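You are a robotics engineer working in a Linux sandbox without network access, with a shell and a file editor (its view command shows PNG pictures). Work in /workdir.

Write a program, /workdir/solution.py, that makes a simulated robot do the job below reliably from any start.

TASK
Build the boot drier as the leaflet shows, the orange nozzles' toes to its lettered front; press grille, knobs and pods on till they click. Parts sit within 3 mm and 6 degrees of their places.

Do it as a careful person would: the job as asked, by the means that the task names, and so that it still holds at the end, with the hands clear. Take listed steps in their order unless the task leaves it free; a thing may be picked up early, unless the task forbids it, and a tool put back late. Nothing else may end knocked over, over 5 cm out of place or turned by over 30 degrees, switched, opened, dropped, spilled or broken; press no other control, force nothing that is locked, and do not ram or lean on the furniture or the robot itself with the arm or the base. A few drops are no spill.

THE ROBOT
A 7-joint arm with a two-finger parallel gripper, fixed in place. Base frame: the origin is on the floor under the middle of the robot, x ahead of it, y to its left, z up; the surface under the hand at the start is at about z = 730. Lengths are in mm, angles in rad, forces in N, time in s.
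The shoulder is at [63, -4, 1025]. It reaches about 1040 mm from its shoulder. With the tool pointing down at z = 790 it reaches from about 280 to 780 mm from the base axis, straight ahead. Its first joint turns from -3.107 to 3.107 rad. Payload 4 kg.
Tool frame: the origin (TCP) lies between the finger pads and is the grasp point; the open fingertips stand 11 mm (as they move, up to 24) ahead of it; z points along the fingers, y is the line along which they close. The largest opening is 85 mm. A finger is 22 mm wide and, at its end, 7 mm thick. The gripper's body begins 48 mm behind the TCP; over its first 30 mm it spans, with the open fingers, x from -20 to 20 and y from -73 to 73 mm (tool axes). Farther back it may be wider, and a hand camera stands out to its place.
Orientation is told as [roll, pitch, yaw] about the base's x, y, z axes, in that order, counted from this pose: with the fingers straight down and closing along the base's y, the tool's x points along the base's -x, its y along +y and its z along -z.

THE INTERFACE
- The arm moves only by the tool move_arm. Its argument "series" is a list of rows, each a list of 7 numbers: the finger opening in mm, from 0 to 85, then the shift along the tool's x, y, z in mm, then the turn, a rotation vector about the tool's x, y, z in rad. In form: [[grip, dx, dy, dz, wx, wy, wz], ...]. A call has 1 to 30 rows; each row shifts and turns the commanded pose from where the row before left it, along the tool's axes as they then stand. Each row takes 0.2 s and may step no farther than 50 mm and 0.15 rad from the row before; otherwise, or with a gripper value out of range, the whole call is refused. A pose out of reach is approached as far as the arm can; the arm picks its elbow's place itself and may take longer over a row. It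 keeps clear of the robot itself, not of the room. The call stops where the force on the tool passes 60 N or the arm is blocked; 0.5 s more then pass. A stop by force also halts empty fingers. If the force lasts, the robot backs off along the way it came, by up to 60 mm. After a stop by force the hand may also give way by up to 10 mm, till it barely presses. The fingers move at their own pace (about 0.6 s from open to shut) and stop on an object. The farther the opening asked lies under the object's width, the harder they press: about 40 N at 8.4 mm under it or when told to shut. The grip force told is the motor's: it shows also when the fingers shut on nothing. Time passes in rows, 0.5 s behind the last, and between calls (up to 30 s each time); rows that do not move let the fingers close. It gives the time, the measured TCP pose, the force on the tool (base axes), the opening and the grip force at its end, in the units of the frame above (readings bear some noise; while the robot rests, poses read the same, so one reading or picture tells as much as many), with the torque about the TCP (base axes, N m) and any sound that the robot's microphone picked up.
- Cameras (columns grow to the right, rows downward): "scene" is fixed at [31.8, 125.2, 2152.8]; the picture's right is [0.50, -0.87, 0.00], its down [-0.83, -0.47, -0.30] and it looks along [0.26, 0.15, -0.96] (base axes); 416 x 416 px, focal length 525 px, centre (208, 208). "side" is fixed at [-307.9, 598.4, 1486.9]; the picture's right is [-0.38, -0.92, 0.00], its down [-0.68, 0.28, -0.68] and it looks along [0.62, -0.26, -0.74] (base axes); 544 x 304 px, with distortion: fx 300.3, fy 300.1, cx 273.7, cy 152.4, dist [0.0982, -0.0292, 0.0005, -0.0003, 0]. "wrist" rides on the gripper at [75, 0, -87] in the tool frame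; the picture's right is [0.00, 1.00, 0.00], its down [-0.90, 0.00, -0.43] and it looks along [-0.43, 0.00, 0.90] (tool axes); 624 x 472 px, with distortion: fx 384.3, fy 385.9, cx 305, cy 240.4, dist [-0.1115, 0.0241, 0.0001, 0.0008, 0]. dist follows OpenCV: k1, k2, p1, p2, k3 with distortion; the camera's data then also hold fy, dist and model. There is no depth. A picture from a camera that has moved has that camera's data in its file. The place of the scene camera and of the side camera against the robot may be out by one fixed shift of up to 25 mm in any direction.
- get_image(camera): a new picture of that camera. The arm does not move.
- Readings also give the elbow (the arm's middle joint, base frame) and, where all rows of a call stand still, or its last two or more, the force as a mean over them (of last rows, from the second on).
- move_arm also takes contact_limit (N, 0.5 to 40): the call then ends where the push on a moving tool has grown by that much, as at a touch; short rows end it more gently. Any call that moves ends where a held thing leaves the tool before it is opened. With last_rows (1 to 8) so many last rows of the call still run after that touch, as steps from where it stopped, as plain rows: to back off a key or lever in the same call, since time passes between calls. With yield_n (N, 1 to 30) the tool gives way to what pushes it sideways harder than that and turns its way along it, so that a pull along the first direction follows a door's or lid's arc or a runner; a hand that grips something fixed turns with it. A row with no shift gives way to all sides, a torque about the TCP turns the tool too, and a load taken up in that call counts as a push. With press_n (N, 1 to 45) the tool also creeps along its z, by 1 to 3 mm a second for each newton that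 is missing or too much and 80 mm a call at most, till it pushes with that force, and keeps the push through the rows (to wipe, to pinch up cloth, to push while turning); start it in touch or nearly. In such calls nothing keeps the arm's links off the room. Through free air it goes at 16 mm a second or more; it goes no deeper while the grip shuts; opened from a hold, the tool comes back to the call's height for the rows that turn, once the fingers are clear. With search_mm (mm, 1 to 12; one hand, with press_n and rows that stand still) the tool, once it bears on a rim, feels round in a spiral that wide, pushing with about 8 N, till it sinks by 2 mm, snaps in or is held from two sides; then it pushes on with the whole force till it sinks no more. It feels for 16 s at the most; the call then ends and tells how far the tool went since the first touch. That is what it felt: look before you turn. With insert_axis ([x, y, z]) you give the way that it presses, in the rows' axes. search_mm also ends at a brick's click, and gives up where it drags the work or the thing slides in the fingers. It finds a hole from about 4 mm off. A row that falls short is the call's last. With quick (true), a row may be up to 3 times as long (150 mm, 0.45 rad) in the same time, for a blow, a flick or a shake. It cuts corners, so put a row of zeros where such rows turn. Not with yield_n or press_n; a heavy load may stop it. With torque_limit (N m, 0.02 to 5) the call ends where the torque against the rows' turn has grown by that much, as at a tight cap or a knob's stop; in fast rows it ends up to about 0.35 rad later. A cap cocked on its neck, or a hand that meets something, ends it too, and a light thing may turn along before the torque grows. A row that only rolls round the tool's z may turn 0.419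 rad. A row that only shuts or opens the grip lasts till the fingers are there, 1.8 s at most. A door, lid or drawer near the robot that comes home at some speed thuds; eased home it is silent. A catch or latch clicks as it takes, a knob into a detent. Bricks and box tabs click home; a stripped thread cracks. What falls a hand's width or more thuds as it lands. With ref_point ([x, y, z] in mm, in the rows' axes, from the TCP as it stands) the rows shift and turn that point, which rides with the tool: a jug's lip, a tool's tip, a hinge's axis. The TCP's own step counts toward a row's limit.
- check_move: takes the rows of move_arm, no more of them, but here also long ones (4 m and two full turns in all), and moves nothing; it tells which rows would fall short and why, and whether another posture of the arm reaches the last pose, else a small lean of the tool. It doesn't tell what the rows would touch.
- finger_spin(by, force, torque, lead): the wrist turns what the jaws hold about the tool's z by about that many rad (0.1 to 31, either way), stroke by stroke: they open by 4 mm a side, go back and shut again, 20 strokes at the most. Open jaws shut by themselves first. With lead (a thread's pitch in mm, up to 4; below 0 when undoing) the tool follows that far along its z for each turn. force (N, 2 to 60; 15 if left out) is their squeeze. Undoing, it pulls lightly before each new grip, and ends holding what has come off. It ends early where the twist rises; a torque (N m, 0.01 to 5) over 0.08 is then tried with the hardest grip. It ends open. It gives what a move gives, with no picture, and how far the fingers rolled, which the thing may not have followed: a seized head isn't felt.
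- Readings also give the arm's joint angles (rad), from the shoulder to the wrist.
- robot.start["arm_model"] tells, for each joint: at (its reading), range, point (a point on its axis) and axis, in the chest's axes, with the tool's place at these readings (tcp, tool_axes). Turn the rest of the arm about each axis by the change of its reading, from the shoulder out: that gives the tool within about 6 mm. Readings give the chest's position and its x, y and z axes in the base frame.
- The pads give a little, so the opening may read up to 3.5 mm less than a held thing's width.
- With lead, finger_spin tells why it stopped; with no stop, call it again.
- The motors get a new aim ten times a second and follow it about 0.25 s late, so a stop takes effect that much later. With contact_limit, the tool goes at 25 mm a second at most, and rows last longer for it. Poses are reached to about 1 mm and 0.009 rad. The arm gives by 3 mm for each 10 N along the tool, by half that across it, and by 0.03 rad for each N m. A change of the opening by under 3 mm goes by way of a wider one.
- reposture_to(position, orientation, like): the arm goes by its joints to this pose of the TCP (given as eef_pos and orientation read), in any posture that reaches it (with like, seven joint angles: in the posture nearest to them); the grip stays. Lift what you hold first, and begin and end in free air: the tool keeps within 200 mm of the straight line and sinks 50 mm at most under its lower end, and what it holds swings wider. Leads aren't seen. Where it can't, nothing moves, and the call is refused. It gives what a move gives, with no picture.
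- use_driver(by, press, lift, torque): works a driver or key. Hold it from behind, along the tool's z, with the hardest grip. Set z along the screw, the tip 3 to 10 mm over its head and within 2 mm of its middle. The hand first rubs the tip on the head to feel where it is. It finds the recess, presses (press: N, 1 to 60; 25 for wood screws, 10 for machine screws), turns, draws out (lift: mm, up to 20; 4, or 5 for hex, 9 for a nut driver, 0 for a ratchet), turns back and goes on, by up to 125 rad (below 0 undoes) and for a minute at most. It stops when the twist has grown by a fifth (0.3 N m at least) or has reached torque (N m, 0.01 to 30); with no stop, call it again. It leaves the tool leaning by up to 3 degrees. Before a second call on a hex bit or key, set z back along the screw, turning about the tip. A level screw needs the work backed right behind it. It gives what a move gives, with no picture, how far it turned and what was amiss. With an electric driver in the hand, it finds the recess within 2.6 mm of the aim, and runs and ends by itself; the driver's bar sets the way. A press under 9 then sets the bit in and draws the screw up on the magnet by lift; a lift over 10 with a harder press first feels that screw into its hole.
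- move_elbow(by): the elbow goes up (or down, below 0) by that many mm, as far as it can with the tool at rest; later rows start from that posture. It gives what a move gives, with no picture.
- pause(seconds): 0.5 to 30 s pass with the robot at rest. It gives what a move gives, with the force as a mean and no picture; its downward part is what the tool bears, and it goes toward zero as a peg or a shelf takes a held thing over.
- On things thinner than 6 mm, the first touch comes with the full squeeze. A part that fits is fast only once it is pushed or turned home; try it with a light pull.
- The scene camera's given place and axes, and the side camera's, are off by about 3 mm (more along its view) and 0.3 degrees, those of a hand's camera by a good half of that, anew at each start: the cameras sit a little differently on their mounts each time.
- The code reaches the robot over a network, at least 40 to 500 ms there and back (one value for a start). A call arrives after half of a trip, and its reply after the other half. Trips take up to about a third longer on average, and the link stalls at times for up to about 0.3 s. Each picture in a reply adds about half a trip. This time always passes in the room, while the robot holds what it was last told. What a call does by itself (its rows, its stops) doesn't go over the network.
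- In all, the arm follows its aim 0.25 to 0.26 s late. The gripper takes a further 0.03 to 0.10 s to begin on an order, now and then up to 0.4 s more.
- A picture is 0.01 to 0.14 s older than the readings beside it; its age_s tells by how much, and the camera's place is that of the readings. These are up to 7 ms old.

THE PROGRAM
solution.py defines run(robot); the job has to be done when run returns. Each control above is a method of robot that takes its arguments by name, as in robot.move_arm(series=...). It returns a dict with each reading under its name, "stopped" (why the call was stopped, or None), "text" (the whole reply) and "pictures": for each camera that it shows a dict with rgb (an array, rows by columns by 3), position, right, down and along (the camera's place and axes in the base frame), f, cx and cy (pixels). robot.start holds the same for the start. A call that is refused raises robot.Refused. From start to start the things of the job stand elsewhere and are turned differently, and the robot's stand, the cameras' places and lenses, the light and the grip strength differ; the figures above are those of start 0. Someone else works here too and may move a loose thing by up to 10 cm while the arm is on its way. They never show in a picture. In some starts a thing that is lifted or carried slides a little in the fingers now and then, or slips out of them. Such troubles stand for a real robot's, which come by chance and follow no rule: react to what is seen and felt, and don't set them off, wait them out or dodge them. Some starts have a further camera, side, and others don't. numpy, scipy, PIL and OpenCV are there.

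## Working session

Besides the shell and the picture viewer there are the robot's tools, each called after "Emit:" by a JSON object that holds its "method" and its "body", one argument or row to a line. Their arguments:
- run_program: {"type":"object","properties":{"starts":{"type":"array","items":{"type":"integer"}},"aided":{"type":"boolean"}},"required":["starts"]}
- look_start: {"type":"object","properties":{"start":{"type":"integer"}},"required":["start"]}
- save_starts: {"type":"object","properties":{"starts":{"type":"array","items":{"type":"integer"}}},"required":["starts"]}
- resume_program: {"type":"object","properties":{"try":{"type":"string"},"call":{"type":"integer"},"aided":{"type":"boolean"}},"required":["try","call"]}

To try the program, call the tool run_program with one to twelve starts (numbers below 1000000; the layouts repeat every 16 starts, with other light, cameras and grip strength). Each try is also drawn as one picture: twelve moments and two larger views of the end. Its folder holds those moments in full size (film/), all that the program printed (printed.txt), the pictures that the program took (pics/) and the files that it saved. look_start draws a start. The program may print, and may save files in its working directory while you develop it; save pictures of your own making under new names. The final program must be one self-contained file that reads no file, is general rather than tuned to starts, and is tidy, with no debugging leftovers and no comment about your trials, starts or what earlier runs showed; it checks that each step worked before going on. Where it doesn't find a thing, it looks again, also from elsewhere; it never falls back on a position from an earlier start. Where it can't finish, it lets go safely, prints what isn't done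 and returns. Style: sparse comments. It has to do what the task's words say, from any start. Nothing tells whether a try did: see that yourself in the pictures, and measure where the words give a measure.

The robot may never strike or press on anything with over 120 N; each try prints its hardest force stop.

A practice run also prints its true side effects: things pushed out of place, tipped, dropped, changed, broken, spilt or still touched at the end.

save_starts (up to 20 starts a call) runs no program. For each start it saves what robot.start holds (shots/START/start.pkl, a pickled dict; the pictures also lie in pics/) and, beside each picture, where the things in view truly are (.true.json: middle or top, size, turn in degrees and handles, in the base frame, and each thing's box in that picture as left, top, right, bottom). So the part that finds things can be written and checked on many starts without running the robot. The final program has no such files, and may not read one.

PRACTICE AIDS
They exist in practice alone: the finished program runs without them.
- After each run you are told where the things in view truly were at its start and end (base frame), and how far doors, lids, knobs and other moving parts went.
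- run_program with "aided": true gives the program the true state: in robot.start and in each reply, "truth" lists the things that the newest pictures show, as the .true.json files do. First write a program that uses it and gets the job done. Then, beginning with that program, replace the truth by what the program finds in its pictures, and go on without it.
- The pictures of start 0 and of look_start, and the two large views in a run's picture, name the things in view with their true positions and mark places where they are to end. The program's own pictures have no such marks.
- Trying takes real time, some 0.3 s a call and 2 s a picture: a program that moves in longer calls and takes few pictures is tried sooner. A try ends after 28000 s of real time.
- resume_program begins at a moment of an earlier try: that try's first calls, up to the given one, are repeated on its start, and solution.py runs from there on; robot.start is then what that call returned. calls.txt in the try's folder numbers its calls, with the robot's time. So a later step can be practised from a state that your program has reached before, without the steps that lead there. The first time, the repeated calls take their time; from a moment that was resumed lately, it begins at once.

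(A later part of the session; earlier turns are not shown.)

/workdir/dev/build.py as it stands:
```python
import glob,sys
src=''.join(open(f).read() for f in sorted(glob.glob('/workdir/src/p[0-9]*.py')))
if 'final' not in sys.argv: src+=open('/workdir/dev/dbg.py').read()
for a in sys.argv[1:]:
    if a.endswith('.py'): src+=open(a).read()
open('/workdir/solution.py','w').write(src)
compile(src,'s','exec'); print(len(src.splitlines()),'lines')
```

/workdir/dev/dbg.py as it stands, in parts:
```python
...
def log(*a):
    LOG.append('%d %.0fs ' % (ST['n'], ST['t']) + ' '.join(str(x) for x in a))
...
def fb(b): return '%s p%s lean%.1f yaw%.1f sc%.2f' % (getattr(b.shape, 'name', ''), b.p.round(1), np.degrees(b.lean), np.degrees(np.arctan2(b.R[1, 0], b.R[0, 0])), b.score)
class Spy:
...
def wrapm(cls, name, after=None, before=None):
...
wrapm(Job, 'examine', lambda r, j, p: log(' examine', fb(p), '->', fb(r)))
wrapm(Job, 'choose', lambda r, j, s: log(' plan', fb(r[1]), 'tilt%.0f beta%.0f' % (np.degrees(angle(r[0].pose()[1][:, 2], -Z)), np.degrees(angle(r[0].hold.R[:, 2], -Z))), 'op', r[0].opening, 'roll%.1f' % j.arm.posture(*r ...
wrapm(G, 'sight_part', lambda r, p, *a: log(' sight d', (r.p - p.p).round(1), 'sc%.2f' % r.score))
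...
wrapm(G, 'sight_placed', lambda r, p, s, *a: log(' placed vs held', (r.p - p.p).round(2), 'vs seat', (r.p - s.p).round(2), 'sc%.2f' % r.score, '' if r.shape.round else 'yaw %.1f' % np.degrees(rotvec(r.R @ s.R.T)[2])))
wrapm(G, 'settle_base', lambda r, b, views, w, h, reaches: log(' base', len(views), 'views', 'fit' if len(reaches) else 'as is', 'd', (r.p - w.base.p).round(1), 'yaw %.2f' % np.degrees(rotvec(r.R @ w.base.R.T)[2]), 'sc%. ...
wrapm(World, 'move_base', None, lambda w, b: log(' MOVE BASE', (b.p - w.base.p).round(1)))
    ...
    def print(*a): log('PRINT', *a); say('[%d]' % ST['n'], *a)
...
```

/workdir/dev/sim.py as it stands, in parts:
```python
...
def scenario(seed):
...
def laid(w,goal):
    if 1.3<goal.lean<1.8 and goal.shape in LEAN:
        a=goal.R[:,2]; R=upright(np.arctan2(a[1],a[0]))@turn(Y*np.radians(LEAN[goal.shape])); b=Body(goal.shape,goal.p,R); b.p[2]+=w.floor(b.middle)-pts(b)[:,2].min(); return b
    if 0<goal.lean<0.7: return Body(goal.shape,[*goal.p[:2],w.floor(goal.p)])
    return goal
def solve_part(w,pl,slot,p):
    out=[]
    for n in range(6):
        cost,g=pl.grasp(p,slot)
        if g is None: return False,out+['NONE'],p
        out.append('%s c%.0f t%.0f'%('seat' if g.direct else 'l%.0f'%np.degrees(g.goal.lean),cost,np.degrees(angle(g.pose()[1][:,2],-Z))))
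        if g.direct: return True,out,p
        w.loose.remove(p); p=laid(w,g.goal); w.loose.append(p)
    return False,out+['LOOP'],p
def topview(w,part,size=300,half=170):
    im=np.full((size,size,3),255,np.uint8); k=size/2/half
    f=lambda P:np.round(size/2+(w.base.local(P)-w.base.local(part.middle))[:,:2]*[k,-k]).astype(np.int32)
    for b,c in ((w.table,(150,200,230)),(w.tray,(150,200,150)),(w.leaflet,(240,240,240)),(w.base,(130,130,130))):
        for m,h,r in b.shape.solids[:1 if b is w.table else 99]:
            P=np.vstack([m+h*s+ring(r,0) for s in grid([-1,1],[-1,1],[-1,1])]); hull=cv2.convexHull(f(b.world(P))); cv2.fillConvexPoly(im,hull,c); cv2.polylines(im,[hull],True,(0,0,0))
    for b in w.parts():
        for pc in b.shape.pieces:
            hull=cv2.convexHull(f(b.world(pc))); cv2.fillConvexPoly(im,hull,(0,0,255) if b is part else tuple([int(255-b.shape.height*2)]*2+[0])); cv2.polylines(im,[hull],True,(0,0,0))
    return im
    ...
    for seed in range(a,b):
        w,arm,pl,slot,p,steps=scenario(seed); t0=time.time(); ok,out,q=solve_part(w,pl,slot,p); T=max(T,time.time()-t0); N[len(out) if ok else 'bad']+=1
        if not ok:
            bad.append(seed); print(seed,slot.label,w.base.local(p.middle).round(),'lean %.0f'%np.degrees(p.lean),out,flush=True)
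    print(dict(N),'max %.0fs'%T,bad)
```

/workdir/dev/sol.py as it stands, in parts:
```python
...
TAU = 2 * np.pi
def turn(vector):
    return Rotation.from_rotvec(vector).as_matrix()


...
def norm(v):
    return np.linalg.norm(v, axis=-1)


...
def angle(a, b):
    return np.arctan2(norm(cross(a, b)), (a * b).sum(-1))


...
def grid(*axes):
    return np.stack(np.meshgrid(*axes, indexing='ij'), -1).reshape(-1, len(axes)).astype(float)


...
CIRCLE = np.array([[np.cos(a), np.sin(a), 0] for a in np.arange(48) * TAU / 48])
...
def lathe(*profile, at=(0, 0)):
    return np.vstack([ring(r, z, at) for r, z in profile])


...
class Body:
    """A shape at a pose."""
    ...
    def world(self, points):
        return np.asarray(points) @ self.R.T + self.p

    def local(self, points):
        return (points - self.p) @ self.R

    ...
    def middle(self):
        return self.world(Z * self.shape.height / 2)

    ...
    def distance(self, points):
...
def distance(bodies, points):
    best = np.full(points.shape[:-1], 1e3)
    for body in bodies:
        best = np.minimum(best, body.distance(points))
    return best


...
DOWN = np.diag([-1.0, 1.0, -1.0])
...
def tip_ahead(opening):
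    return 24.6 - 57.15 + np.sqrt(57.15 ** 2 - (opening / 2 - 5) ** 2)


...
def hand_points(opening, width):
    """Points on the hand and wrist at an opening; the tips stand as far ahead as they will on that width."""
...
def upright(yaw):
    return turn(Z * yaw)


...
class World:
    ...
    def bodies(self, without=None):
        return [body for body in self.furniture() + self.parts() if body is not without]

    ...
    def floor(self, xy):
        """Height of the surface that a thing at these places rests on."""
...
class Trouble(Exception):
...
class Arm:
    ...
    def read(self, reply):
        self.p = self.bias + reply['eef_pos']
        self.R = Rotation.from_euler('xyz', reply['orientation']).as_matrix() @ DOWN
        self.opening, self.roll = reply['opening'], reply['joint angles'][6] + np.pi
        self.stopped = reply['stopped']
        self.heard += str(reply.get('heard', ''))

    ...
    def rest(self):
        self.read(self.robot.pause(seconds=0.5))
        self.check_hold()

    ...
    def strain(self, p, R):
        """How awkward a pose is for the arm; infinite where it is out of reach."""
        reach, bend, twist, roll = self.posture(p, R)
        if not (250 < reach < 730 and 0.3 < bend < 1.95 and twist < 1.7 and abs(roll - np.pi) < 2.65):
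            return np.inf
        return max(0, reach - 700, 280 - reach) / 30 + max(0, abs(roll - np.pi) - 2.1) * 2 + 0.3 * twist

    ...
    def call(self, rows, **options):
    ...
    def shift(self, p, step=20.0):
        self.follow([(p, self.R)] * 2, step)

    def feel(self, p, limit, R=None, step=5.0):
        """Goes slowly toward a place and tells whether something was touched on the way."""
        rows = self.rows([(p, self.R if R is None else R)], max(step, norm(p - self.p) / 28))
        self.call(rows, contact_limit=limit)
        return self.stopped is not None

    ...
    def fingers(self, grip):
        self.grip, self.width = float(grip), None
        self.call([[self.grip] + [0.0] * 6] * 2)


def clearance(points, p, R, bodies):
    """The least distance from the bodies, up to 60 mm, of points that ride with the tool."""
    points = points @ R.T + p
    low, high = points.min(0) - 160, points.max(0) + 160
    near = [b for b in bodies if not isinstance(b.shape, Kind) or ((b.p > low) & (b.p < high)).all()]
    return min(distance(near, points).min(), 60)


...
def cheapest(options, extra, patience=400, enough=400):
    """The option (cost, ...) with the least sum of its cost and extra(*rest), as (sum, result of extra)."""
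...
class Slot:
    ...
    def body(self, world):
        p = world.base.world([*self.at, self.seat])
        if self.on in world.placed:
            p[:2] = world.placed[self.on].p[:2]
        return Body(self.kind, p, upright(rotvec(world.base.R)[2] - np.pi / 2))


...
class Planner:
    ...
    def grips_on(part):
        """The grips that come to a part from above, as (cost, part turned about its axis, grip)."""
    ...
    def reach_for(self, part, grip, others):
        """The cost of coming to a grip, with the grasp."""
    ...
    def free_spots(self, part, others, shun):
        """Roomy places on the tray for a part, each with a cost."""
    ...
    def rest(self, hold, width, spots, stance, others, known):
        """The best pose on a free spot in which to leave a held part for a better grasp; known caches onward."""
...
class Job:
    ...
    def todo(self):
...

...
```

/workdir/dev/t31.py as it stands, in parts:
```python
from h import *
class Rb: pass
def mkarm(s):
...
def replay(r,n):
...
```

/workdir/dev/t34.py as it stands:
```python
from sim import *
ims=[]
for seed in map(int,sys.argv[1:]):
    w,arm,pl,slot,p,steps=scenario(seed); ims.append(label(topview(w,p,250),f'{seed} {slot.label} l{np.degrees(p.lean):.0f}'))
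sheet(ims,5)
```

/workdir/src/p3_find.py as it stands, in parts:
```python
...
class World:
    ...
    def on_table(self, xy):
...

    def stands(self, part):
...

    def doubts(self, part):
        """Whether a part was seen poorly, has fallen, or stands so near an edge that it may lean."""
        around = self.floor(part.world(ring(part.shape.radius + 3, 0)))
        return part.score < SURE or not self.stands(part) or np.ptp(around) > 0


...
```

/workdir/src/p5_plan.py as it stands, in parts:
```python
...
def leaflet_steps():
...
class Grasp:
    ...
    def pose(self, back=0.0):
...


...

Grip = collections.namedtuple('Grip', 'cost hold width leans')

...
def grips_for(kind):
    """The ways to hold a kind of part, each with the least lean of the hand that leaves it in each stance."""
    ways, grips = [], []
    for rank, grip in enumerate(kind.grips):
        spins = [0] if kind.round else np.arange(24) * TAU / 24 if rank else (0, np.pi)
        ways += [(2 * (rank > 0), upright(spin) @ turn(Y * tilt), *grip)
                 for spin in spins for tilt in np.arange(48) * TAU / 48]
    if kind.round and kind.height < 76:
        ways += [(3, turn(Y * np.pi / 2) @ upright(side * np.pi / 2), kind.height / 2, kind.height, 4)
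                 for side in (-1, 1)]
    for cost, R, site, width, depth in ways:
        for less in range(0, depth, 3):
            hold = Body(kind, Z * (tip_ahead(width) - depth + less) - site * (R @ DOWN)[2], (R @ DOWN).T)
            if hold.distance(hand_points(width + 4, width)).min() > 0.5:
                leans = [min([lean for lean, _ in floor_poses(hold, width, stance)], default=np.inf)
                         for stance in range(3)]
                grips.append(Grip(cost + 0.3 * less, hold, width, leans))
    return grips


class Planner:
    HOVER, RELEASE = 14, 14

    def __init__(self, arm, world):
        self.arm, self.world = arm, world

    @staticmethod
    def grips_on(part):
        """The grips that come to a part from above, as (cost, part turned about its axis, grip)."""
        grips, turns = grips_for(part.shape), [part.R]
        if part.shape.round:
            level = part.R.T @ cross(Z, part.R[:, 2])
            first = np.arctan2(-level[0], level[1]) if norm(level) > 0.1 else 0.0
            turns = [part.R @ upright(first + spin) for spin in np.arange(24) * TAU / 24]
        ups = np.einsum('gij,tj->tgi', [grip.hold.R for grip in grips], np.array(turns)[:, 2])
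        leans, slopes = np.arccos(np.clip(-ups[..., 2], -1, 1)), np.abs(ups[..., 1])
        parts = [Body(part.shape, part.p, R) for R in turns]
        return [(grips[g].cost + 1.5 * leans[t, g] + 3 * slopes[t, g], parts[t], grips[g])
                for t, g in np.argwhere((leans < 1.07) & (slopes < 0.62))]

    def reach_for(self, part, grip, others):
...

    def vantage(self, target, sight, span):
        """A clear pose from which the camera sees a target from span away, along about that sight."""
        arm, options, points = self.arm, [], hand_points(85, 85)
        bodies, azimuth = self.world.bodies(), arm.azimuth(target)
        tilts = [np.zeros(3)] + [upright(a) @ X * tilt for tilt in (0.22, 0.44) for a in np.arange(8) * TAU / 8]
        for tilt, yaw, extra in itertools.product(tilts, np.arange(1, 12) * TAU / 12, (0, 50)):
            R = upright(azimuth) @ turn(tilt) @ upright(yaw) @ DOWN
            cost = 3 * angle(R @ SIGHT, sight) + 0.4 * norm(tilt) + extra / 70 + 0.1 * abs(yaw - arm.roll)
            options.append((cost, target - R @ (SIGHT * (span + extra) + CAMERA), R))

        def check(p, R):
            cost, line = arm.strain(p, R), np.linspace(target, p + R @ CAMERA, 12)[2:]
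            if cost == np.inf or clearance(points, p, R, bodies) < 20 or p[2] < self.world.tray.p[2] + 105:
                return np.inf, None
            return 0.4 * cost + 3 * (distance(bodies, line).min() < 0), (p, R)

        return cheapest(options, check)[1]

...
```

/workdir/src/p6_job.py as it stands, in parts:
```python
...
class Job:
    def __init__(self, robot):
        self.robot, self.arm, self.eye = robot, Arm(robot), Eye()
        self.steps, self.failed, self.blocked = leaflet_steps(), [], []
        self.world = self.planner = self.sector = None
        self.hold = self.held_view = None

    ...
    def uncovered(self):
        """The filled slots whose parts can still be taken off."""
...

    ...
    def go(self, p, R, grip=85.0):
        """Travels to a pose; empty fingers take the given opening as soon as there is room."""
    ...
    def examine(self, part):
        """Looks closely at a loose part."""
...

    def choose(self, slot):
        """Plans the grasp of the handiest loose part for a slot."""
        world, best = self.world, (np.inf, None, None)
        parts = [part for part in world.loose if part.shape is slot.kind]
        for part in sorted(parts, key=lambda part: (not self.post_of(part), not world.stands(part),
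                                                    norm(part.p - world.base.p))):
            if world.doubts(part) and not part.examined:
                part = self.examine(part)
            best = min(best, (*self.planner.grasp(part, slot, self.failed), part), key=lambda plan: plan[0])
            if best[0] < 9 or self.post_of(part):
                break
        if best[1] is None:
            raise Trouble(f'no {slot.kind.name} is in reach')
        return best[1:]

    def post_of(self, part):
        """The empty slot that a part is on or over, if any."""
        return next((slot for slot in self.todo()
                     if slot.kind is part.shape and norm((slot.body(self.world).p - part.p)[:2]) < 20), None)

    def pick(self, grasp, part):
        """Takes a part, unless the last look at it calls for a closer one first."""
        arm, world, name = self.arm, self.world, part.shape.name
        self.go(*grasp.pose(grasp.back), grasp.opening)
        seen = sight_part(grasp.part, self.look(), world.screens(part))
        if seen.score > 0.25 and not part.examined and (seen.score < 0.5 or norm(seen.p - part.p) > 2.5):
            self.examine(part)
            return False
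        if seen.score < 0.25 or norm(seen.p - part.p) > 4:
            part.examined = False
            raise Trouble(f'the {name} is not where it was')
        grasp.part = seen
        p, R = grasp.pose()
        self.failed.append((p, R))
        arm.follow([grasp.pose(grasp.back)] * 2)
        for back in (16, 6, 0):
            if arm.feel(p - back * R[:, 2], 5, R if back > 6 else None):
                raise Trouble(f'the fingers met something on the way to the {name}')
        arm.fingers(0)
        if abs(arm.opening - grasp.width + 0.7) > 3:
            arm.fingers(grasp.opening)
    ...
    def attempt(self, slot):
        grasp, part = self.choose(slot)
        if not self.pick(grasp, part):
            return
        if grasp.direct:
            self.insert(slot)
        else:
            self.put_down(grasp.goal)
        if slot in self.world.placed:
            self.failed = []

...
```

```bash
cd /workdir/dev; python t34.py 0 13 14 16 19 33 37 63 69 77 90 110 113
```

```text
(no output)
```

View /workdir/v/a.png

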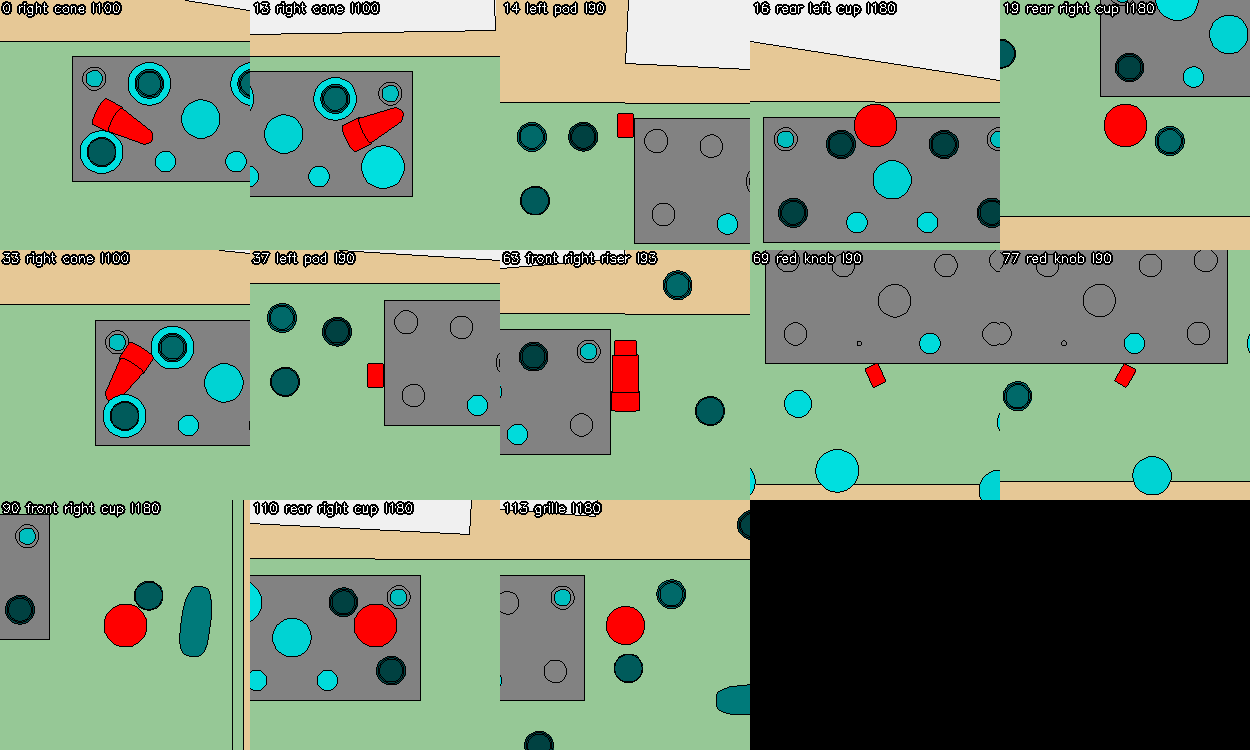

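```bash
cd /workdir/dev; python - <<'E'
from sim import *
for seed in (90,113):
    w,arm,pl,slot,p,steps=scenario(seed); others=w.bodies(without=p); G=pl.grips_on(p); spots=pl.free_spots(p,others,[])
    ok=[(c,t,g) for c,t,g in G if pl.reach_for(t,g,others)[1]]
    print(seed,len(G),len(ok),[w.base.local(s[1]).round()[:2] for s in spots])
    for c,t,g in sorted(ok,key=lambda o:o[0])[:3]: print('  ',round(c,1),np.round(g.leans,2),pl.rest(g.hold,g.width,spots,2,others,{})[0])
    for s in spots[:3]:
        goal=Body(p.shape,s[1]+Z*p.shape.height,p.R); O=sorted([o for o in pl.grips_on(goal) if min(o[2].leans[:2])<.95],key=lambda o:o[0])
        print('   onward',len(O),[i for i,o in enumerate(O) if pl.reach_for(o[1],o[2],others)[1]][:6])
E
```

```text
90 1632 53 [array([ 266., -157.]), array([-254., -178.]), array([ 326., -197.]), array([-194., -198.]), array([-314., -198.]), array([ 226., -197.]), array([-134., -198.]), array([ 166., -197.])]
   2.0 [inf inf  0.] inf
   2.0 [inf inf  0.] inf
   2.0 [inf inf  0.] inf
   onward 768 [596, 604, 606, 608, 616, 660]
   onward 768 [576, 577, 581, 583, 585, 587]
   onward 768 [592, 594, 608, 616, 618, 620]
113 2448 62 [array([ -13., -195.]), array([ 287., -115.]), array([ 227., -135.]), array([-273., -135.]), array([ -73., -155.]), array([ 367., -175.]), array([  27., -155.]), array([-273., -195.])]
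   1.1 [ inf  inf 0.13] inf
   1.1 [ inf  inf 0.13] inf
   1.1 [ inf  inf 0.13] inf
   onward 1104 [364, 366, 368, 370, 372, 393]
   onward 1104 [382, 389, 406, 462, 478, 564]
   onward 1104 [380, 381, 386, 404, 405, 406]
```

```bash
cd /workdir; python - <<'E'
s=open('src/p5_plan.py').read()
s=s.replace('''        parts = [Body(part.shape, part.p, R) for R in turns]
        return [(grips[g].cost + 1.5 * leans[t, g] + 3 * slopes[t, g], parts[t], grips[g])
                for t, g in np.argwhere((leans < 1.07) & (slopes < 0.62))]
''','''        tips = np.einsum('tgi,gki->tgk', ups, [grip.tips for grip in grips]).min(2)
        above = tips > (part.shape.corners @ part.R[2]).min() + 1
        parts = [Body(part.shape, part.p, R) for R in turns]
        return [(grips[g].cost + 1.5 * leans[t, g] + 3 * slopes[t, g], parts[t], grips[g])
                for t, g in np.argwhere((leans < 1.07) & (slopes < 0.62) & above)]
''')
s=s.replace("'cost hold width leans')","'cost hold width tips leans')")
s=s.replace('''                grips.append(Grip(cost + 0.3 * less, hold, width, leans))''','''                tips = grid([-11, 11], [-width / 2 - 10, width / 2 + 10], [tip_ahead(width)]) - hold.p
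                grips.append(Grip(cost + 0.3 * less, hold, width, tips, leans))''')
s=s.replace('''    def vantage(''','''    def drag(self, part):
        """Plans to draw a hemmed-in part into the open with the shut fingers on its top: pose and stroke."""
        others, points, options = self.world.bodies(without=part), hand_points(0, 0), []
        corners = part.world(part.shape.corners)
        top = corners[corners[:, 2] > corners[:, 2].max() - 1.5]
        top = np.r_[(top.min(0) + top.max(0))[:2] / 2, corners[:, 2].max()]
        flanks = corners[corners[:, 2] > corners[:, 2].min() + 6] + 30 * Z * [0, 0, 0.2]
        tilts = [np.zeros(3)] + [upright(a) @ X * 0.3 for a in np.arange(8) * TAU / 8]
        for stroke in CIRCLE[::3] * 30:
            room = [distance(others, flanks + k * stroke).min() for k in (0, 0.3, 0.65, 1)]
            walls = distance(others, part.middle * [1, 1, 0] + (top[2] + 25) * Z + stroke * [[0], [1]])
            if min(room) > room[0] - 1.5 and self.world.floor(top + stroke) >= self.world.tray.p[2]:
                for tilt, yaw in itertools.product(tilts, np.arange(12) * TAU / 12):
                    R = turn(tilt) @ upright(yaw) @ DOWN
                    p = top - R[:, 2] * tip_ahead(0) + Z * 9 * norm(tilt)
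                    options.append(((walls[0] - walls[1]) / 5 + 3 * norm(tilt) - abs(R[:, 0] @ stroke) / 30, p, R, stroke))

        def check(p, R, stroke):
            stops = [q + rise * Z for q in (p, p + stroke) for rise in (0, 40)]
            cost = max(self.arm.strain(q, R) for q in stops)
            clear = cost < np.inf and all(clearance(points, q, R, others) > 1.5 for q in stops)
            return cost if clear else np.inf, (p, R, stroke)

        return cheapest(options, check, 1500)[1]

    def vantage(''')
open('src/p5_plan.py','w').write(s)
E
```

```text
(no output)
```

```bash
cd /workdir; python - <<'E'
s=open('src/p5_plan.py').read()
a=s.index('    def drag('); b=s.index('    def vantage(')
s=s[:a]+'''    def drag(self, part):
        """Plans to draw a hemmed-in part toward the open with the shut fingers on its top: pose and stroke."""
        others, points, options = self.world.bodies(without=part), hand_points(0, 0), []
        corners = part.world(part.shape.corners)
        top = corners[corners[:, 2] > corners[:, 2].max() - 2]
        top = np.r_[(top.min(0) + top.max(0))[:2] / 2, corners[:, 2].max()]
        halo = corners[::3, None] + lathe((12, 5), (25, 25), (45, 60))[::4]
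        before = (distance(others, halo) < 0).mean()
        for stroke in CIRCLE[::3] * 30:
            room = distance(others, corners + 3 * Z + stroke * np.linspace(0, 1, 4)[:, None, None]).min(1)
            after = (distance(others, halo + stroke) < 0).mean()
            if after < before and room.min() > min(room[0], 1) - 1 and self.world.on_table((top + 3 * stroke)[:2]):
                for tilt, yaw in itertools.product(self.TILTS[:9], np.arange(12) * TAU / 12):
                    R = turn(tilt) @ upright(yaw) @ DOWN
                    cost = 5 * after / before + 3 * norm(tilt) - abs(R[:, 0] @ stroke) / 30
                    options.append((cost, top - R[:, 2] * tip_ahead(0), R, stroke))

        def check(p, R, stroke):
            stops = [q + rise * Z for q in (p, p + stroke) for rise in (0, 40)]
            cost = max(self.arm.strain(q, R) for q in stops)
            clear = cost < np.inf and all(clearance(points, q, R, others) > 1.5 for q in stops)
            return cost if clear else np.inf, (p, R, stroke)

        return cheapest(options, check, 1500)[1]

'''+s[b:]
s=s.replace('''        tilts = [np.zeros(3)] + [upright(a) @ X * tilt for tilt in (0.22, 0.44) for a in np.arange(8) * TAU / 8]
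        for tilt, yaw, extra in itertools.product(tilts,''','''        for tilt, yaw, extra in itertools.product(self.TILTS,''')
s=s.replace('''    HOVER, RELEASE = 14, 14
''','''    HOVER, RELEASE = 14, 14
    TILTS = np.vstack([np.zeros(3), CIRCLE[::6] * 0.22, CIRCLE[::6] * 0.44])
''')
open('src/p5_plan.py','w').write(s)

s=open('src/p3_find.py').read()
s=s.replace('''    def doubts(self, part):''','''    def on_base(self, part):
        return self.floor(part.middle) == self.base.p[2] < part.middle[2]

    def doubts(self, part):''')
open('src/p3_find.py','w').write(s)

s=open('src/p6_job.py').read()
a=s.index('    def choose('); b=s.index('    def post_of(')
s=s[:a]+'''    def choose(self, slot):
        """The handiest loose part for a slot, with its grasp if there is one; what lies on the base comes first."""
        world, plans = self.world, []
        parts = list(filter(world.on_base, world.loose)) or [part for part in world.loose if part.shape is slot.kind]
        for part in sorted(parts, key=lambda part: (not world.stands(part), norm(part.p - world.base.p))):
            if world.doubts(part) and not part.examined:
                part = self.examine(part)
            plans.append((*self.planner.grasp(part, slot if part.shape is slot.kind else None, self.failed), part))
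            if plans[-1][0] < 9:
                break
        if not plans:
            raise Trouble(f'no {slot.kind.name} is to be seen')
        return min(plans, key=lambda plan: plan[0])[1:]

    def drag(self, part):
        """Draws a part a little way into the open, if there is a way."""
        arm, plan = self.arm, self.planner.drag(part)
        if plan:
            p, R, stroke = plan
            self.go(p + 40 * Z, R, 0)
            arm.fingers(0)
            arm.feel(p + 8 * Z, 3)
            arm.feel(p - 8 * Z, 3, step=2)
            arm.feel(arm.p + stroke - 1.2 * Z, 15)
            arm.shift(arm.p + 40 * Z)
            part.p, part.score, part.examined = part.p + 0.6 * stroke, 0.0, False
        return plan

    def make_room(self, part):
        """A neighbour of a hemmed-in part, with the grasp that sets it aside."""
        world = self.world
        slots = {world.placed[slot]: slot for slot in self.uncovered() if world.on_base(part)}
        gaps = {other: other.distance(part.middle + [0 * Z, 50 * Z, 100 * Z]).mean() for other in [*world.loose, *slots]}
        for other in sorted(gaps, key=gaps.get):
            grasp = other is not part and gaps[other] < 150 and self.planner.grasp(other, None, self.failed, [part])[1]
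            if grasp:
                if other in slots:
                    world.loose.append(world.placed.pop(slots[other]))
                return grasp, other
        raise Trouble(f'the {part.shape.name} is out of reach')

'''+s[b:]
s=s.replace('''        grasp, part = self.choose(slot)
        if not self.pick(grasp, part):''','''        grasp, part = self.choose(slot)
        if grasp is None:
            self.jams += 1
            if self.jams % 3 and self.drag(part):
                return
            grasp, part = self.make_room(part)
        if not self.pick(grasp, part):''')
s=s.replace("self.steps, self.failed, self.blocked = leaflet_steps(), [], []","self.steps, self.failed, self.blocked, self.jams = leaflet_steps(), [], [], 0")
open('src/p6_job.py','w').write(s)

s=open('dev/sim.py').read()
a=s.index('def solve_part('); b=s.index('def topview')
s=s[:a]+'''def solve_part(w,pl,slot,p,steps=None):
    out=[]; job=Job.__new__(Job); job.world,job.planner,job.failed,job.steps,job.jams=w,pl,[],steps,0
    for n in range(10):
        cost,g=pl.grasp(p,slot); q=p
        if g is None:
            job.jams+=1; d=job.jams%3 and pl.drag(p)
            if d: p.p=p.p+0.6*d[2]; out.append('drag'); continue
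            try: g,q=job.make_room(p)
            except Trouble: return False,out+['NONE'],p
            out.append('move '+q.shape.name); w.loose.remove(q); w.loose.append(laid(w,g.goal)); continue
        out.append('%s c%.0f t%.0f'%('seat' if g.direct else 'l%.0f'%np.degrees(g.goal.lean),cost,np.degrees(angle(g.pose()[1][:,2],-Z))))
        if g.direct: return True,out,p
        w.loose.remove(p); p=laid(w,g.goal); w.loose.append(p)
    return False,out+['LOOP'],p
'''+s[b:]
s=s.replace("solve_part(w,pl,slot,p); T","solve_part(w,pl,slot,p,steps); T").replace("        if not ok:\n            bad.append(seed); print","        if not ok or len(out)>3:\n            bad+=[seed]*(not ok); print")
open('dev/sim.py','w').write(s)
E
cd dev; python - <<'E'
from sim import *
for seed in (0,13,14,16,19,33,37,63,69,77,90,110,113):
    w,arm,pl,slot,p,steps=scenario(seed); t0=time.time(); print(seed,slot.label,solve_part(w,pl,slot,p,steps)[:2],'%.1fs'%(time.time()-t0),flush=True)
E
```

```text
0 right cone (True, ['drag', 'drag', 'move cone', 'move cup', 'l100 c30 t31', 'l11 c15 t48', 'seat c0 t0']) 8.4s
13 right cone (True, ['drag', 'drag', 'move cup', 'l11 c22 t43', 'seat c0 t0']) 3.0s
14 left pod (True, ['move riser', 'l90 c33 t30', 'l16 c13 t22', 'seat c0 t0']) 2.6s
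16 rear left cup (True, ['l180 c37 t0', 'l90 c31 t45', 'l34 c14 t15', 'seat c0 t0']) 4.3s
19 rear right cup (True, ['l180 c43 t23', 'l90 c29 t38', 'l34 c14 t37', 'seat c0 t0']) 4.6s
33 right cone (True, ['move cone', 'drag', 'l100 c23 t2', 'l11 c15 t48', 'seat c0 t0']) 6.2s
37 left pod (True, ['drag', 'l90 c26 t0', 'l16 c15 t22', 'seat c1 t0']) 3.4s
63 front right riser (True, ['drag', 'l10 c23 t29', 'seat c0 t0']) 1.4s
69 red knob (True, ['drag', 'l90 c27 t0', 'l26 c18 t21', 'seat c0 t0']) 4.3s
77 red knob (True, ['drag', 'l26 c16 t45', 'seat c0 t0']) 1.6s
90 front right cup (True, ['l180 c36 t0', 'l90 c29 t45', 'l34 c13 t22', 'seat c0 t0']) 3.6s
110 rear right cup (True, ['l180 c40 t8', 'l90 c28 t45', 'l34 c13 t22', 'seat c0 t0']) 3.6s
113 grille (True, ['l180 c37 t15', 'l90 c28 t52', 'l30 c14 t30', 'seat c0 t0']) 4.5s
```

```bash
cd /workdir; cat > dev/x_drop.py <<'E'

# ---- DEV: let go of some parts on the way, to exercise the recovery
DROP = dict(n=6)
_hover, _follow = Job.hover, Arm.follow
def _hover2(job, goal, height):
    if 'rng' not in DROP:
        DROP['rng'] = np.random.default_rng(int(job.robot.start['pictures']['scene']['rgb'].sum()))
        DROP['slots'] = [job.steps[i] for i in DROP['rng'].choice(20, DROP['n'], replace=False)]
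    slot = job.todo()[0]
    if slot in DROP['slots'] and norm(goal.p - slot.body(job.world).p) < 1:
        DROP['slots'].remove(slot); DROP['now'] = True
    return _hover(job, goal, height)
def _follow2(arm, poses, step=48.0):
    if DROP.pop('now', False):
        rows = arm.rows(poses, step)[:30]; k = int(DROP['rng'].integers(3, max(len(rows) - 3, 4)))
        for row in rows[k:]: row[0] = min(85.0, arm.width + 25)
        arm.grip, arm.width = rows[-1][0], None
        arm.call(rows[:k + 4]); log(' DEV DROP row', k, 'of', len(rows), arm.p.round())
        raise Trouble('dev drop')
    return _follow(arm, poses, step)
Job.hover, Arm.follow = _hover2, _follow2
E
python - <<'E'
d=open('/workdir/dev/dbg.py').read()
d=d.replace("wrapm(Job, 'choose', lambda r, j, s: log(' plan', fb(r[1]), 'tilt","wrapm(Job, 'drag', lambda r, j, p: log(' DRAG', r and r[2].round()))\nwrapm(Job, 'make_room', lambda r, j, p: log(' MAKE ROOM', fb(r[1])))\nwrapm(Job, 'choose', lambda r, j, s: log(' NO PLAN', fb(r[1])) if r[0] is None else log(' plan', fb(r[1]), 'tilt")
d=d.replace("wrapm(G, 'settle_base', lambda r, b, views, w, h, reaches: log(","wrapm(G, 'settle_base', lambda r, b, views, w, h, reaches: (len(reaches) or r.score < 0.6) and log(")
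open('/workdir/dev/dbg.py','w').write(d)
E
python dev/build.py dev/x_drop.py
```

```text
1877 lines
```

Emit:
{"method": "run_program", "body": {
  "starts": [0,1,10,15,5,7],
  "aided": true
}}

```text
start 0: the program ran to its end; ended at 1439 s after 767 calls; force stops 0; side effects: none; picture: runs/012_start0/film.png
truly, at the start (base frame, mm): black riser pipe middle [256.0, 576.0, 789.0], turned 63.0 degrees; drip cup middle [117.0, 449.0, 750.0], turned -45.0 degrees; black riser pipe middle [202.0, 408.0, 789.0], turned -126.0 degrees; drip cup middle [18.0, 548.0, 750.0], turned -45.0 degrees; grey extension pipe middle [249.0, 686.0, 779.0], turned -45.0 degrees; boot nozzle middle [103.0, 642.0, 775.0], turned -45.0 degrees; cone nozzle middle [190.0, 622.0, 783.0], turned -45.0 degrees; black riser pipe middle [663.0, 304.0, 789.0], turned -65.0 degrees; drip cup middle [403.0, 110.0, 750.0], turned -11.0 degrees; black riser pipe middle [762.0, 298.0, 777.0], turned -171.0 degrees; drip cup middle [532.0, 62.0, 750.0], turned -115.0 degrees; grey extension pipe middle [370.0, 291.0, 779.0], turned -100.0 degrees; boot nozzle middle [650.0, 96.0, 775.0], turned -45.0 degrees; cone nozzle middle [629.0, 183.0, 783.0], turned -45.0 degrees; air filter middle [175.0, 513.0, 751.0], turned -45.0 degrees; scent pod middle [260.0, 348.0, 758.0], turned -124.0 degrees
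truly, at the end (base frame, mm): black riser pipe middle [256.0, 576.0, 789.0], turned 63.0 degrees; drip cup middle [122.0, 444.0, 750.0], turned -50.0 degrees; black riser pipe middle [202.0, 408.0, 789.0], turned -126.0 degrees; drip cup middle [18.0, 548.0, 750.0], turned -45.0 degrees; grey extension pipe middle [249.0, 686.0, 779.0], turned -45.0 degrees; boot nozzle middle [103.0, 642.0, 775.0], turned -45.0 degrees; cone nozzle middle [190.0, 622.0, 783.0], turned -45.0 degrees; black riser pipe middle [663.0, 304.0, 789.0], turned -64.0 degrees; drip cup middle [403.0, 110.0, 750.0], turned -11.0 degrees; black riser pipe middle [762.0, 298.0, 777.0], turned -171.0 degrees; drip cup middle [532.0, 62.0, 750.0], turned -115.0 degrees; grey extension pipe middle [490.0, 163.0, 779.0], turned 35.0 degrees; boot nozzle middle [650.0, 96.0, 775.0], turned -45.0 degrees; cone nozzle middle [629.0, 183.0, 783.0], turned -45.0 degrees; air filter middle [303.0, 482.0, 826.0], turned -38.0 degrees; scent pod middle [260.0, 348.0, 758.0], turned -124.0 degrees
[43] blue knob: dev drop
[244] red knob: dev drop
[374] filter: dev drop
[414] filter: the filter is not where it was
[454] filter: the filter is not where it was
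[494] filter: the filter is not where it was
[534] filter: the filter is not where it was
[574] filter: the filter is not where it was
[614] filter: the filter is not where it was
[654] filter: the filter is not where it was
[694] filter: the filter is not where it was
[734] filter: the filter is not where it was
[765] Stopped: too many setbacks
[767] Not done: filter, left pod, right pod, grille, rear left riser, rear right riser, front left riser, front right riser, rear left cup, rear right cup, front left cup, front right cup, left extension, right extension, left cone, right cone, left boot, right boot.
calls 767 sim 1438 cpu 111

start 1: the program ran to its end; ended at 3165 s after 1872 calls; force stops 0; side effects: none; picture: runs/012_start1/film.png
truly, at the start (base frame, mm): black riser pipe middle [199.0, 661.0, 789.0], turned 50.0 degrees; drip cup middle [97.0, 455.0, 750.0], turned -63.0 degrees; black riser pipe middle [129.0, 806.0, 789.0], turned -45.0 degrees; drip cup middle [-53.0, 619.0, 750.0], turned -45.0 degrees; grey extension pipe middle [178.0, 757.0, 779.0], turned -45.0 degrees; boot nozzle middle [32.0, 713.0, 775.0], turned -45.0 degrees; cone nozzle middle [120.0, 692.0, 783.0], turned -45.0 degrees; black riser pipe middle [334.0, 308.0, 789.0], turned 133.0 degrees; drip cup middle [402.0, 134.0, 750.0], turned 64.0 degrees; black riser pipe middle [751.0, 315.0, 777.0], turned -180.0 degrees; drip cup middle [569.0, 26.0, 738.0], turned 178.0 degrees; grey extension pipe middle [607.0, 327.0, 779.0], turned 0.0 degrees; boot nozzle middle [582.0, 148.0, 775.0], turned 47.0 degrees; cone nozzle middle [494.0, 296.0, 783.0], turned -35.0 degrees; air filter middle [10.0, 471.0, 747.0], turned -23.0 degrees; scent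 pod middle [194.0, 445.0, 758.0], turned -40.0 degrees
truly, at the end (base frame, mm): black riser pipe middle [440.0, 476.0, 844.0], turned -153.0 degrees; drip cup middle [340.0, 575.0, 831.0], turned 102.0 degrees; black riser pipe middle [421.0, 365.0, 844.0], turned 66.0 degrees; drip cup middle [229.0, 555.0, 831.0], turned 127.0 degrees; grey extension pipe middle [440.0, 477.0, 909.0], turned 53.0 degrees; boot nozzle middle [93.0, 182.0, 67.0], turned -111.0 degrees; cone nozzle middle [421.0, 365.0, 913.0], turned -167.0 degrees; black riser pipe middle [341.0, 575.0, 844.0], turned 74.0 degrees; drip cup middle [440.0, 477.0, 831.0], turned -48.0 degrees; black riser pipe middle [229.0, 555.0, 844.0], turned 113.0 degrees; drip cup middle [421.0, 365.0, 831.0], turned -20.0 degrees; grey extension pipe middle [341.0, 575.0, 909.0], turned -135.0 degrees; boot nozzle middle [332.0, 566.0, 960.0], turned -44.0 degrees; cone nozzle middle [230.0, 554.0, 913.0], turned 144.0 degrees; air filter middle [356.0, 492.0, 806.0], turned -106.0 degrees; scent pod middle [293.0, 633.0, 813.0], turned 140.0 degrees
[74] red knob: dev drop
[220] right pod: dev drop
[358] front left riser: dev drop
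[424] front right riser: the riser is not where it was
[690] left cone: dev drop
[913] left boot: dev drop
[1015] right boot: dev drop
[1110] right boot: no boot is to be seen
[1205] right boot: no boot is to be seen
[1300] right boot: no boot is to be seen
[1395] right boot: no boot is to be seen
[1490] right boot: no boot is to be seen
[1585] right boot: no boot is to be seen
[1680] right boot: no boot is to be seen
[1775] right boot: no boot is to be seen
[1870] right boot: no boot is to be seen
[1870] Stopped: too many setbacks
[1872] Not done: right boot.
calls 1872 sim 3165 cpu 178

start 10: the program ran to its end; ended at 3222 s after 1940 calls; force stops 0; side effects: none; picture: runs/012_start10/film.png
truly, at the start (base frame, mm): black riser pipe middle [333.0, 261.0, 789.0], turned 178.0 degrees; drip cup middle [330.0, 121.0, 750.0], turned -60.0 degrees; black riser pipe middle [611.0, 479.0, 789.0], turned -90.0 degrees; drip cup middle [350.0, 475.0, 750.0], turned -90.0 degrees; grey extension pipe middle [611.0, 409.0, 779.0], turned -90.0 degrees; boot nozzle middle [477.0, 482.0, 775.0], turned -90.0 degrees; cone nozzle middle [524.0, 405.0, 783.0], turned -90.0 degrees; black riser pipe middle [731.0, -168.0, 748.0], turned 86.0 degrees; drip cup middle [388.0, -376.0, 738.0], turned 99.0 degrees; black riser pipe middle [408.0, -155.0, 789.0], turned 14.0 degrees; drip cup middle [315.0, -77.0, 750.0], turned -81.0 degrees; grey extension pipe middle [472.0, -436.0, 749.0], turned 174.0 degrees; boot nozzle middle [489.0, -279.0, 775.0], turned 83.0 degrees; cone nozzle middle [524.0, -215.0, 783.0], turned -90.0 degrees; air filter middle [544.0, 339.0, 751.0], turned 166.0 degrees; scent pod middle [411.0, 254.0, 758.0],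 turned -35.0 degrees
truly, at the end (base frame, mm): black riser pipe middle [598.0, 165.0, 844.0], turned 28.0 degrees; drip cup middle [598.0, 165.0, 831.0], turned 48.0 degrees; black riser pipe middle [505.0, 230.0, 844.0], turned -23.0 degrees; drip cup middle [506.0, 229.0, 831.0], turned 82.0 degrees; grey extension pipe middle [599.0, 164.0, 909.0], turned -135.0 degrees; boot nozzle middle [477.0, 482.0, 775.0], turned -90.0 degrees; cone nozzle middle [506.0, 230.0, 913.0], turned 142.0 degrees; black riser pipe middle [505.0, -39.0, 844.0], turned 18.0 degrees; drip cup middle [506.0, -39.0, 831.0], turned -89.0 degrees; black riser pipe middle [598.0, 26.0, 844.0], turned -143.0 degrees; drip cup middle [598.0, 25.0, 831.0], turned 46.0 degrees; grey extension pipe middle [598.0, 26.0, 909.0], turned -97.0 degrees; boot nozzle middle [489.0, -279.0, 775.0], turned 83.0 degrees; cone nozzle middle [529.0, 184.0, 838.0], turned 142.0 degrees; air filter middle [549.0, 95.0, 806.0], turned -164.0 degrees; scent pod middle [605.0, 240.0, 813.0], turned -140.0 degrees
[131] right pod: dev drop
[204] grille: the fingers missed the grille
[320] front left riser: dev drop
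[524] rear left cup: dev drop
[683] left extension: dev drop
[739] right extension: there is no clear way
[871] left cone: dev drop
[988] right cone: no cone is to be seen
[1083] right cone: no cone is to be seen
[1178] right cone: no cone is to be seen
[1273] right cone: no cone is to be seen
[1368] right cone: no cone is to be seen
[1463] right cone: no cone is to be seen
[1558] right cone: no cone is to be seen
[1653] right cone: no cone is to be seen
[1748] right cone: no cone is to be seen
[1843] right cone: no cone is to be seen
[1938] Stopped: too many setbacks
[1940] Not done: right cone, left boot, right boot.
calls 1940 sim 3222 cpu 240

start 15: the program ran to its end; ended at 2775 s after 1750 calls; force stops 0; side effects: none; picture: runs/012_start15/film.png
truly, at the start (base frame, mm): black riser pipe middle [585.0, 319.0, 789.0], turned -134.0 degrees; drip cup middle [304.0, 57.0, 750.0], turned 136.0 degrees; black riser pipe middle [561.0, 479.0, 789.0], turned -90.0 degrees; drip cup middle [300.0, 475.0, 750.0], turned -90.0 degrees; grey extension pipe middle [561.0, 409.0, 779.0], turned -90.0 degrees; boot nozzle middle [427.0, 482.0, 775.0], turned -90.0 degrees; cone nozzle middle [477.0, 307.0, 783.0], turned 89.0 degrees; black riser pipe middle [691.0, -252.0, 748.0], turned 93.0 degrees; drip cup middle [278.0, -101.0, 750.0], turned -119.0 degrees; black riser pipe middle [529.0, -370.0, 777.0], turned 97.0 degrees; drip cup middle [328.0, -300.0, 750.0], turned 96.0 degrees; grey extension pipe middle [645.0, -171.0, 767.0], turned -86.0 degrees; boot nozzle middle [450.0, -371.0, 763.0], turned 168.0 degrees; cone nozzle middle [474.0, -215.0, 783.0], turned -90.0 degrees; air filter middle [285.0, 210.0, 751.0],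 turned -22.0 degrees; scent pod middle [352.0, 313.0, 758.0], turned 91.0 degrees
truly, at the end (base frame, mm): black riser pipe middle [548.0, 165.0, 844.0], turned 76.0 degrees; drip cup middle [549.0, 165.0, 831.0], turned 8.0 degrees; black riser pipe middle [548.0, 25.0, 844.0], turned 44.0 degrees; drip cup middle [455.0, 230.0, 831.0], turned -52.0 degrees; grey extension pipe middle [548.0, 164.0, 909.0], turned 45.0 degrees; boot nozzle middle [427.0, 482.0, 775.0], turned -90.0 degrees; cone nozzle middle [477.0, 307.0, 783.0], turned 89.0 degrees; black riser pipe middle [455.0, -39.0, 844.0], turned 139.0 degrees; drip cup middle [549.0, 24.0, 831.0], turned 44.0 degrees; black riser pipe middle [455.0, 230.0, 844.0], turned -45.0 degrees; drip cup middle [455.0, -39.0, 831.0], turned -106.0 degrees; grey extension pipe middle [627.0, -21.0, 749.0], turned 167.0 degrees; boot nozzle middle [450.0, -371.0, 763.0], turned 168.0 degrees; cone nozzle middle [474.0, -215.0, 783.0], turned -90.0 degrees; air filter middle [500.0, 95.0, 806.0], turned 30.0 degrees; scent pod middle [555.0, 240.0, 813.0], turned -119.0 degrees
[65] red knob: dev drop
[436] front right riser: dev drop
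[536] rear right cup: dev drop
[619] front left cup: dev drop
[727] left extension: dev drop
[797] right extension: the fingers met something on the way to the extension
[893] right extension: no extension is to be seen
[988] right extension: no extension is to be seen
[1083] right extension: no extension is to be seen
[1178] right extension: no extension is to be seen
[1273] right extension: no extension is to be seen
[1368] right extension: no extension is to be seen
[1463] right extension: no extension is to be seen
[1558] right extension: no extension is to be seen
[1653] right extension: no extension is to be seen
[1748] Stopped: too many setbacks
[1750] Not done: right extension, left cone, right cone, left boot, right boot.
calls 1750 sim 2775 cpu 216

start 5: the program ran to its end; ended at 2021 s after 1125 calls; force stops 0; side effects: none; picture: runs/012_start5/film.png
truly, at the start (base frame, mm): black riser pipe middle [542.0, 184.0, 789.0], turned 167.0 degrees; drip cup middle [254.0, 164.0, 750.0], turned 143.0 degrees; black riser pipe middle [561.0, 329.0, 789.0], turned -90.0 degrees; drip cup middle [269.0, 23.0, 750.0], turned -62.0 degrees; grey extension pipe middle [561.0, 259.0, 779.0], turned -90.0 degrees; boot nozzle middle [427.0, 332.0, 775.0], turned -90.0 degrees; cone nozzle middle [474.0, 255.0, 783.0], turned -90.0 degrees; black riser pipe middle [575.0, -415.0, 789.0], turned -76.0 degrees; drip cup middle [373.0, -531.0, 738.0], turned 150.0 degrees; black riser pipe middle [549.0, -522.0, 777.0], turned -68.0 degrees; drip cup middle [335.0, -224.0, 750.0], turned -104.0 degrees; grey extension pipe middle [344.0, -365.0, 779.0], turned -126.0 degrees; boot nozzle middle [468.0, -448.0, 775.0], turned 163.0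 degrees; cone nozzle middle [474.0, -365.0, 783.0], turned -90.0 degrees; air filter middle [360.0, 76.0, 751.0], turned 89.0 degrees; scent pod middle [450.0, 193.0, 758.0], turned 103.0 degrees
truly, at the end (base frame, mm): black riser pipe middle [548.0, 15.0, 844.0], turned 85.0 degrees; drip cup middle [456.0, -189.0, 831.0], turned -173.0 degrees; black riser pipe middle [455.0, 80.0, 844.0], turned 69.0 degrees; drip cup middle [455.0, 79.0, 831.0], turned 125.0 degrees; grey extension pipe middle [548.0, 16.0, 909.0], turned 37.0 degrees; boot nozzle middle [536.0, -126.0, 960.0], turned -85.0 degrees; cone nozzle middle [456.0, -190.0, 913.0], turned 23.0 degrees; black riser pipe middle [548.0, -125.0, 844.0], turned -174.0 degrees; drip cup middle [548.0, -125.0, 831.0], turned 8.0 degrees; black riser pipe middle [456.0, -190.0, 844.0], turned 92.0 degrees; drip cup middle [548.0, 15.0, 831.0], turned 79.0 degrees; grey extension pipe middle [548.0, -125.0, 909.0], turned 154.0 degrees; boot nozzle middle [536.0, 16.0, 960.0], turned -90.0 degrees; cone nozzle middle [455.0, 80.0, 913.0], turned 128.0 degrees; air filter middle [500.0, -54.0, 806.0], turned 97.0 degrees; scent pod middle [555.0, 90.0, 813.0], turned -39.0 degrees
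[65] red knob: dev drop
[206] grille: the grille sits badly in the fingers
[256] grille: the fingers missed the grille
[454] rear right cup: dev drop
[562] front left cup: dev drop
[651] front right cup: dev drop
[826] left boot: dev drop
[966] right boot: dev drop
[1125] The boot drier is built.
calls 1125 sim 2021 cpu 103

start 7: the program ran to its end; ended at 2037 s after 1270 calls; force stops 0; side effects: none; picture: runs/012_start7/film.png
truly, at the start (base frame, mm): black riser pipe middle [204.0, 443.0, 789.0], turned 120.0 degrees; drip cup middle [264.0, 368.0, 750.0], turned -140.0 degrees; black riser pipe middle [301.0, 650.0, 789.0], turned 34.0 degrees; drip cup middle [53.0, 583.0, 750.0], turned -45.0 degrees; grey extension pipe middle [284.0, 721.0, 779.0], turned -45.0 degrees; boot nozzle middle [138.0, 678.0, 775.0], turned -45.0 degrees; cone nozzle middle [226.0, 657.0, 783.0], turned -45.0 degrees; black riser pipe middle [472.0, 158.0, 789.0], turned -128.0 degrees; drip cup middle [357.0, 285.0, 750.0], turned 11.0 degrees; black riser pipe middle [826.0, 154.0, 777.0], turned -42.0 degrees; drip cup middle [570.0, 154.0, 750.0], turned -51.0 degrees; grey extension pipe middle [851.0, 317.0, 749.0], turned -45.0 degrees; boot nozzle middle [740.0, 80.0, 763.0], turned -89.0 degrees; cone nozzle middle [646.0, 219.0, 783.0], turned 120.0 degrees; air filter middle [199.0, 523.0, 751.0], turned 138.0 degrees; scent pod middle [275.0, 607.0, 758.0], turned -45.0 degrees
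truly, at the end (base frame, mm): black riser pipe middle [448.0, 539.0, 844.0], turned -112.0 degrees; drip cup middle [546.0, 441.0, 831.0], turned 142.0 degrees; black riser pipe middle [527.0, 329.0, 844.0], turned 127.0 degrees; drip cup middle [527.0, 330.0, 831.0], turned 82.0 degrees; grey extension pipe middle [448.0, 539.0, 909.0], turned -173.0 degrees; boot nozzle middle [440.0, 530.0, 960.0], turned -45.0 degrees; cone nozzle middle [527.0, 330.0, 913.0], turned 83.0 degrees; black riser pipe middle [547.0, 441.0, 844.0], turned 90.0 degrees; drip cup middle [449.0, 540.0, 831.0], turned -162.0 degrees; black riser pipe middle [336.0, 520.0, 844.0], turned -80.0 degrees; drip cup middle [337.0, 520.0, 831.0], turned 166.0 degrees; grey extension pipe middle [546.0, 441.0, 909.0], turned -54.0 degrees; boot nozzle middle [538.0, 433.0, 960.0], turned -45.0 degrees; cone nozzle middle [337.0, 520.0, 913.0], turned -23.0 degrees; air filter middle [464.0, 457.0, 806.0], turned -76.0 degrees; scent pod middle [605.0, 392.0, 813.0], turned 23.0 degrees
[43] blue knob: dev drop
[131] blue knob: it did not go home
[295] filter: dev drop
[461] grille: dev drop
[541] rear left riser: dev drop
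[662] front right riser: the riser is not where it was
[706] front right riser: the riser is not where it was
[787] front right riser: dev drop
[917] rear right cup: dev drop
[1270] The boot drier is built.
calls 1270 sim 2037 cpu 162
```

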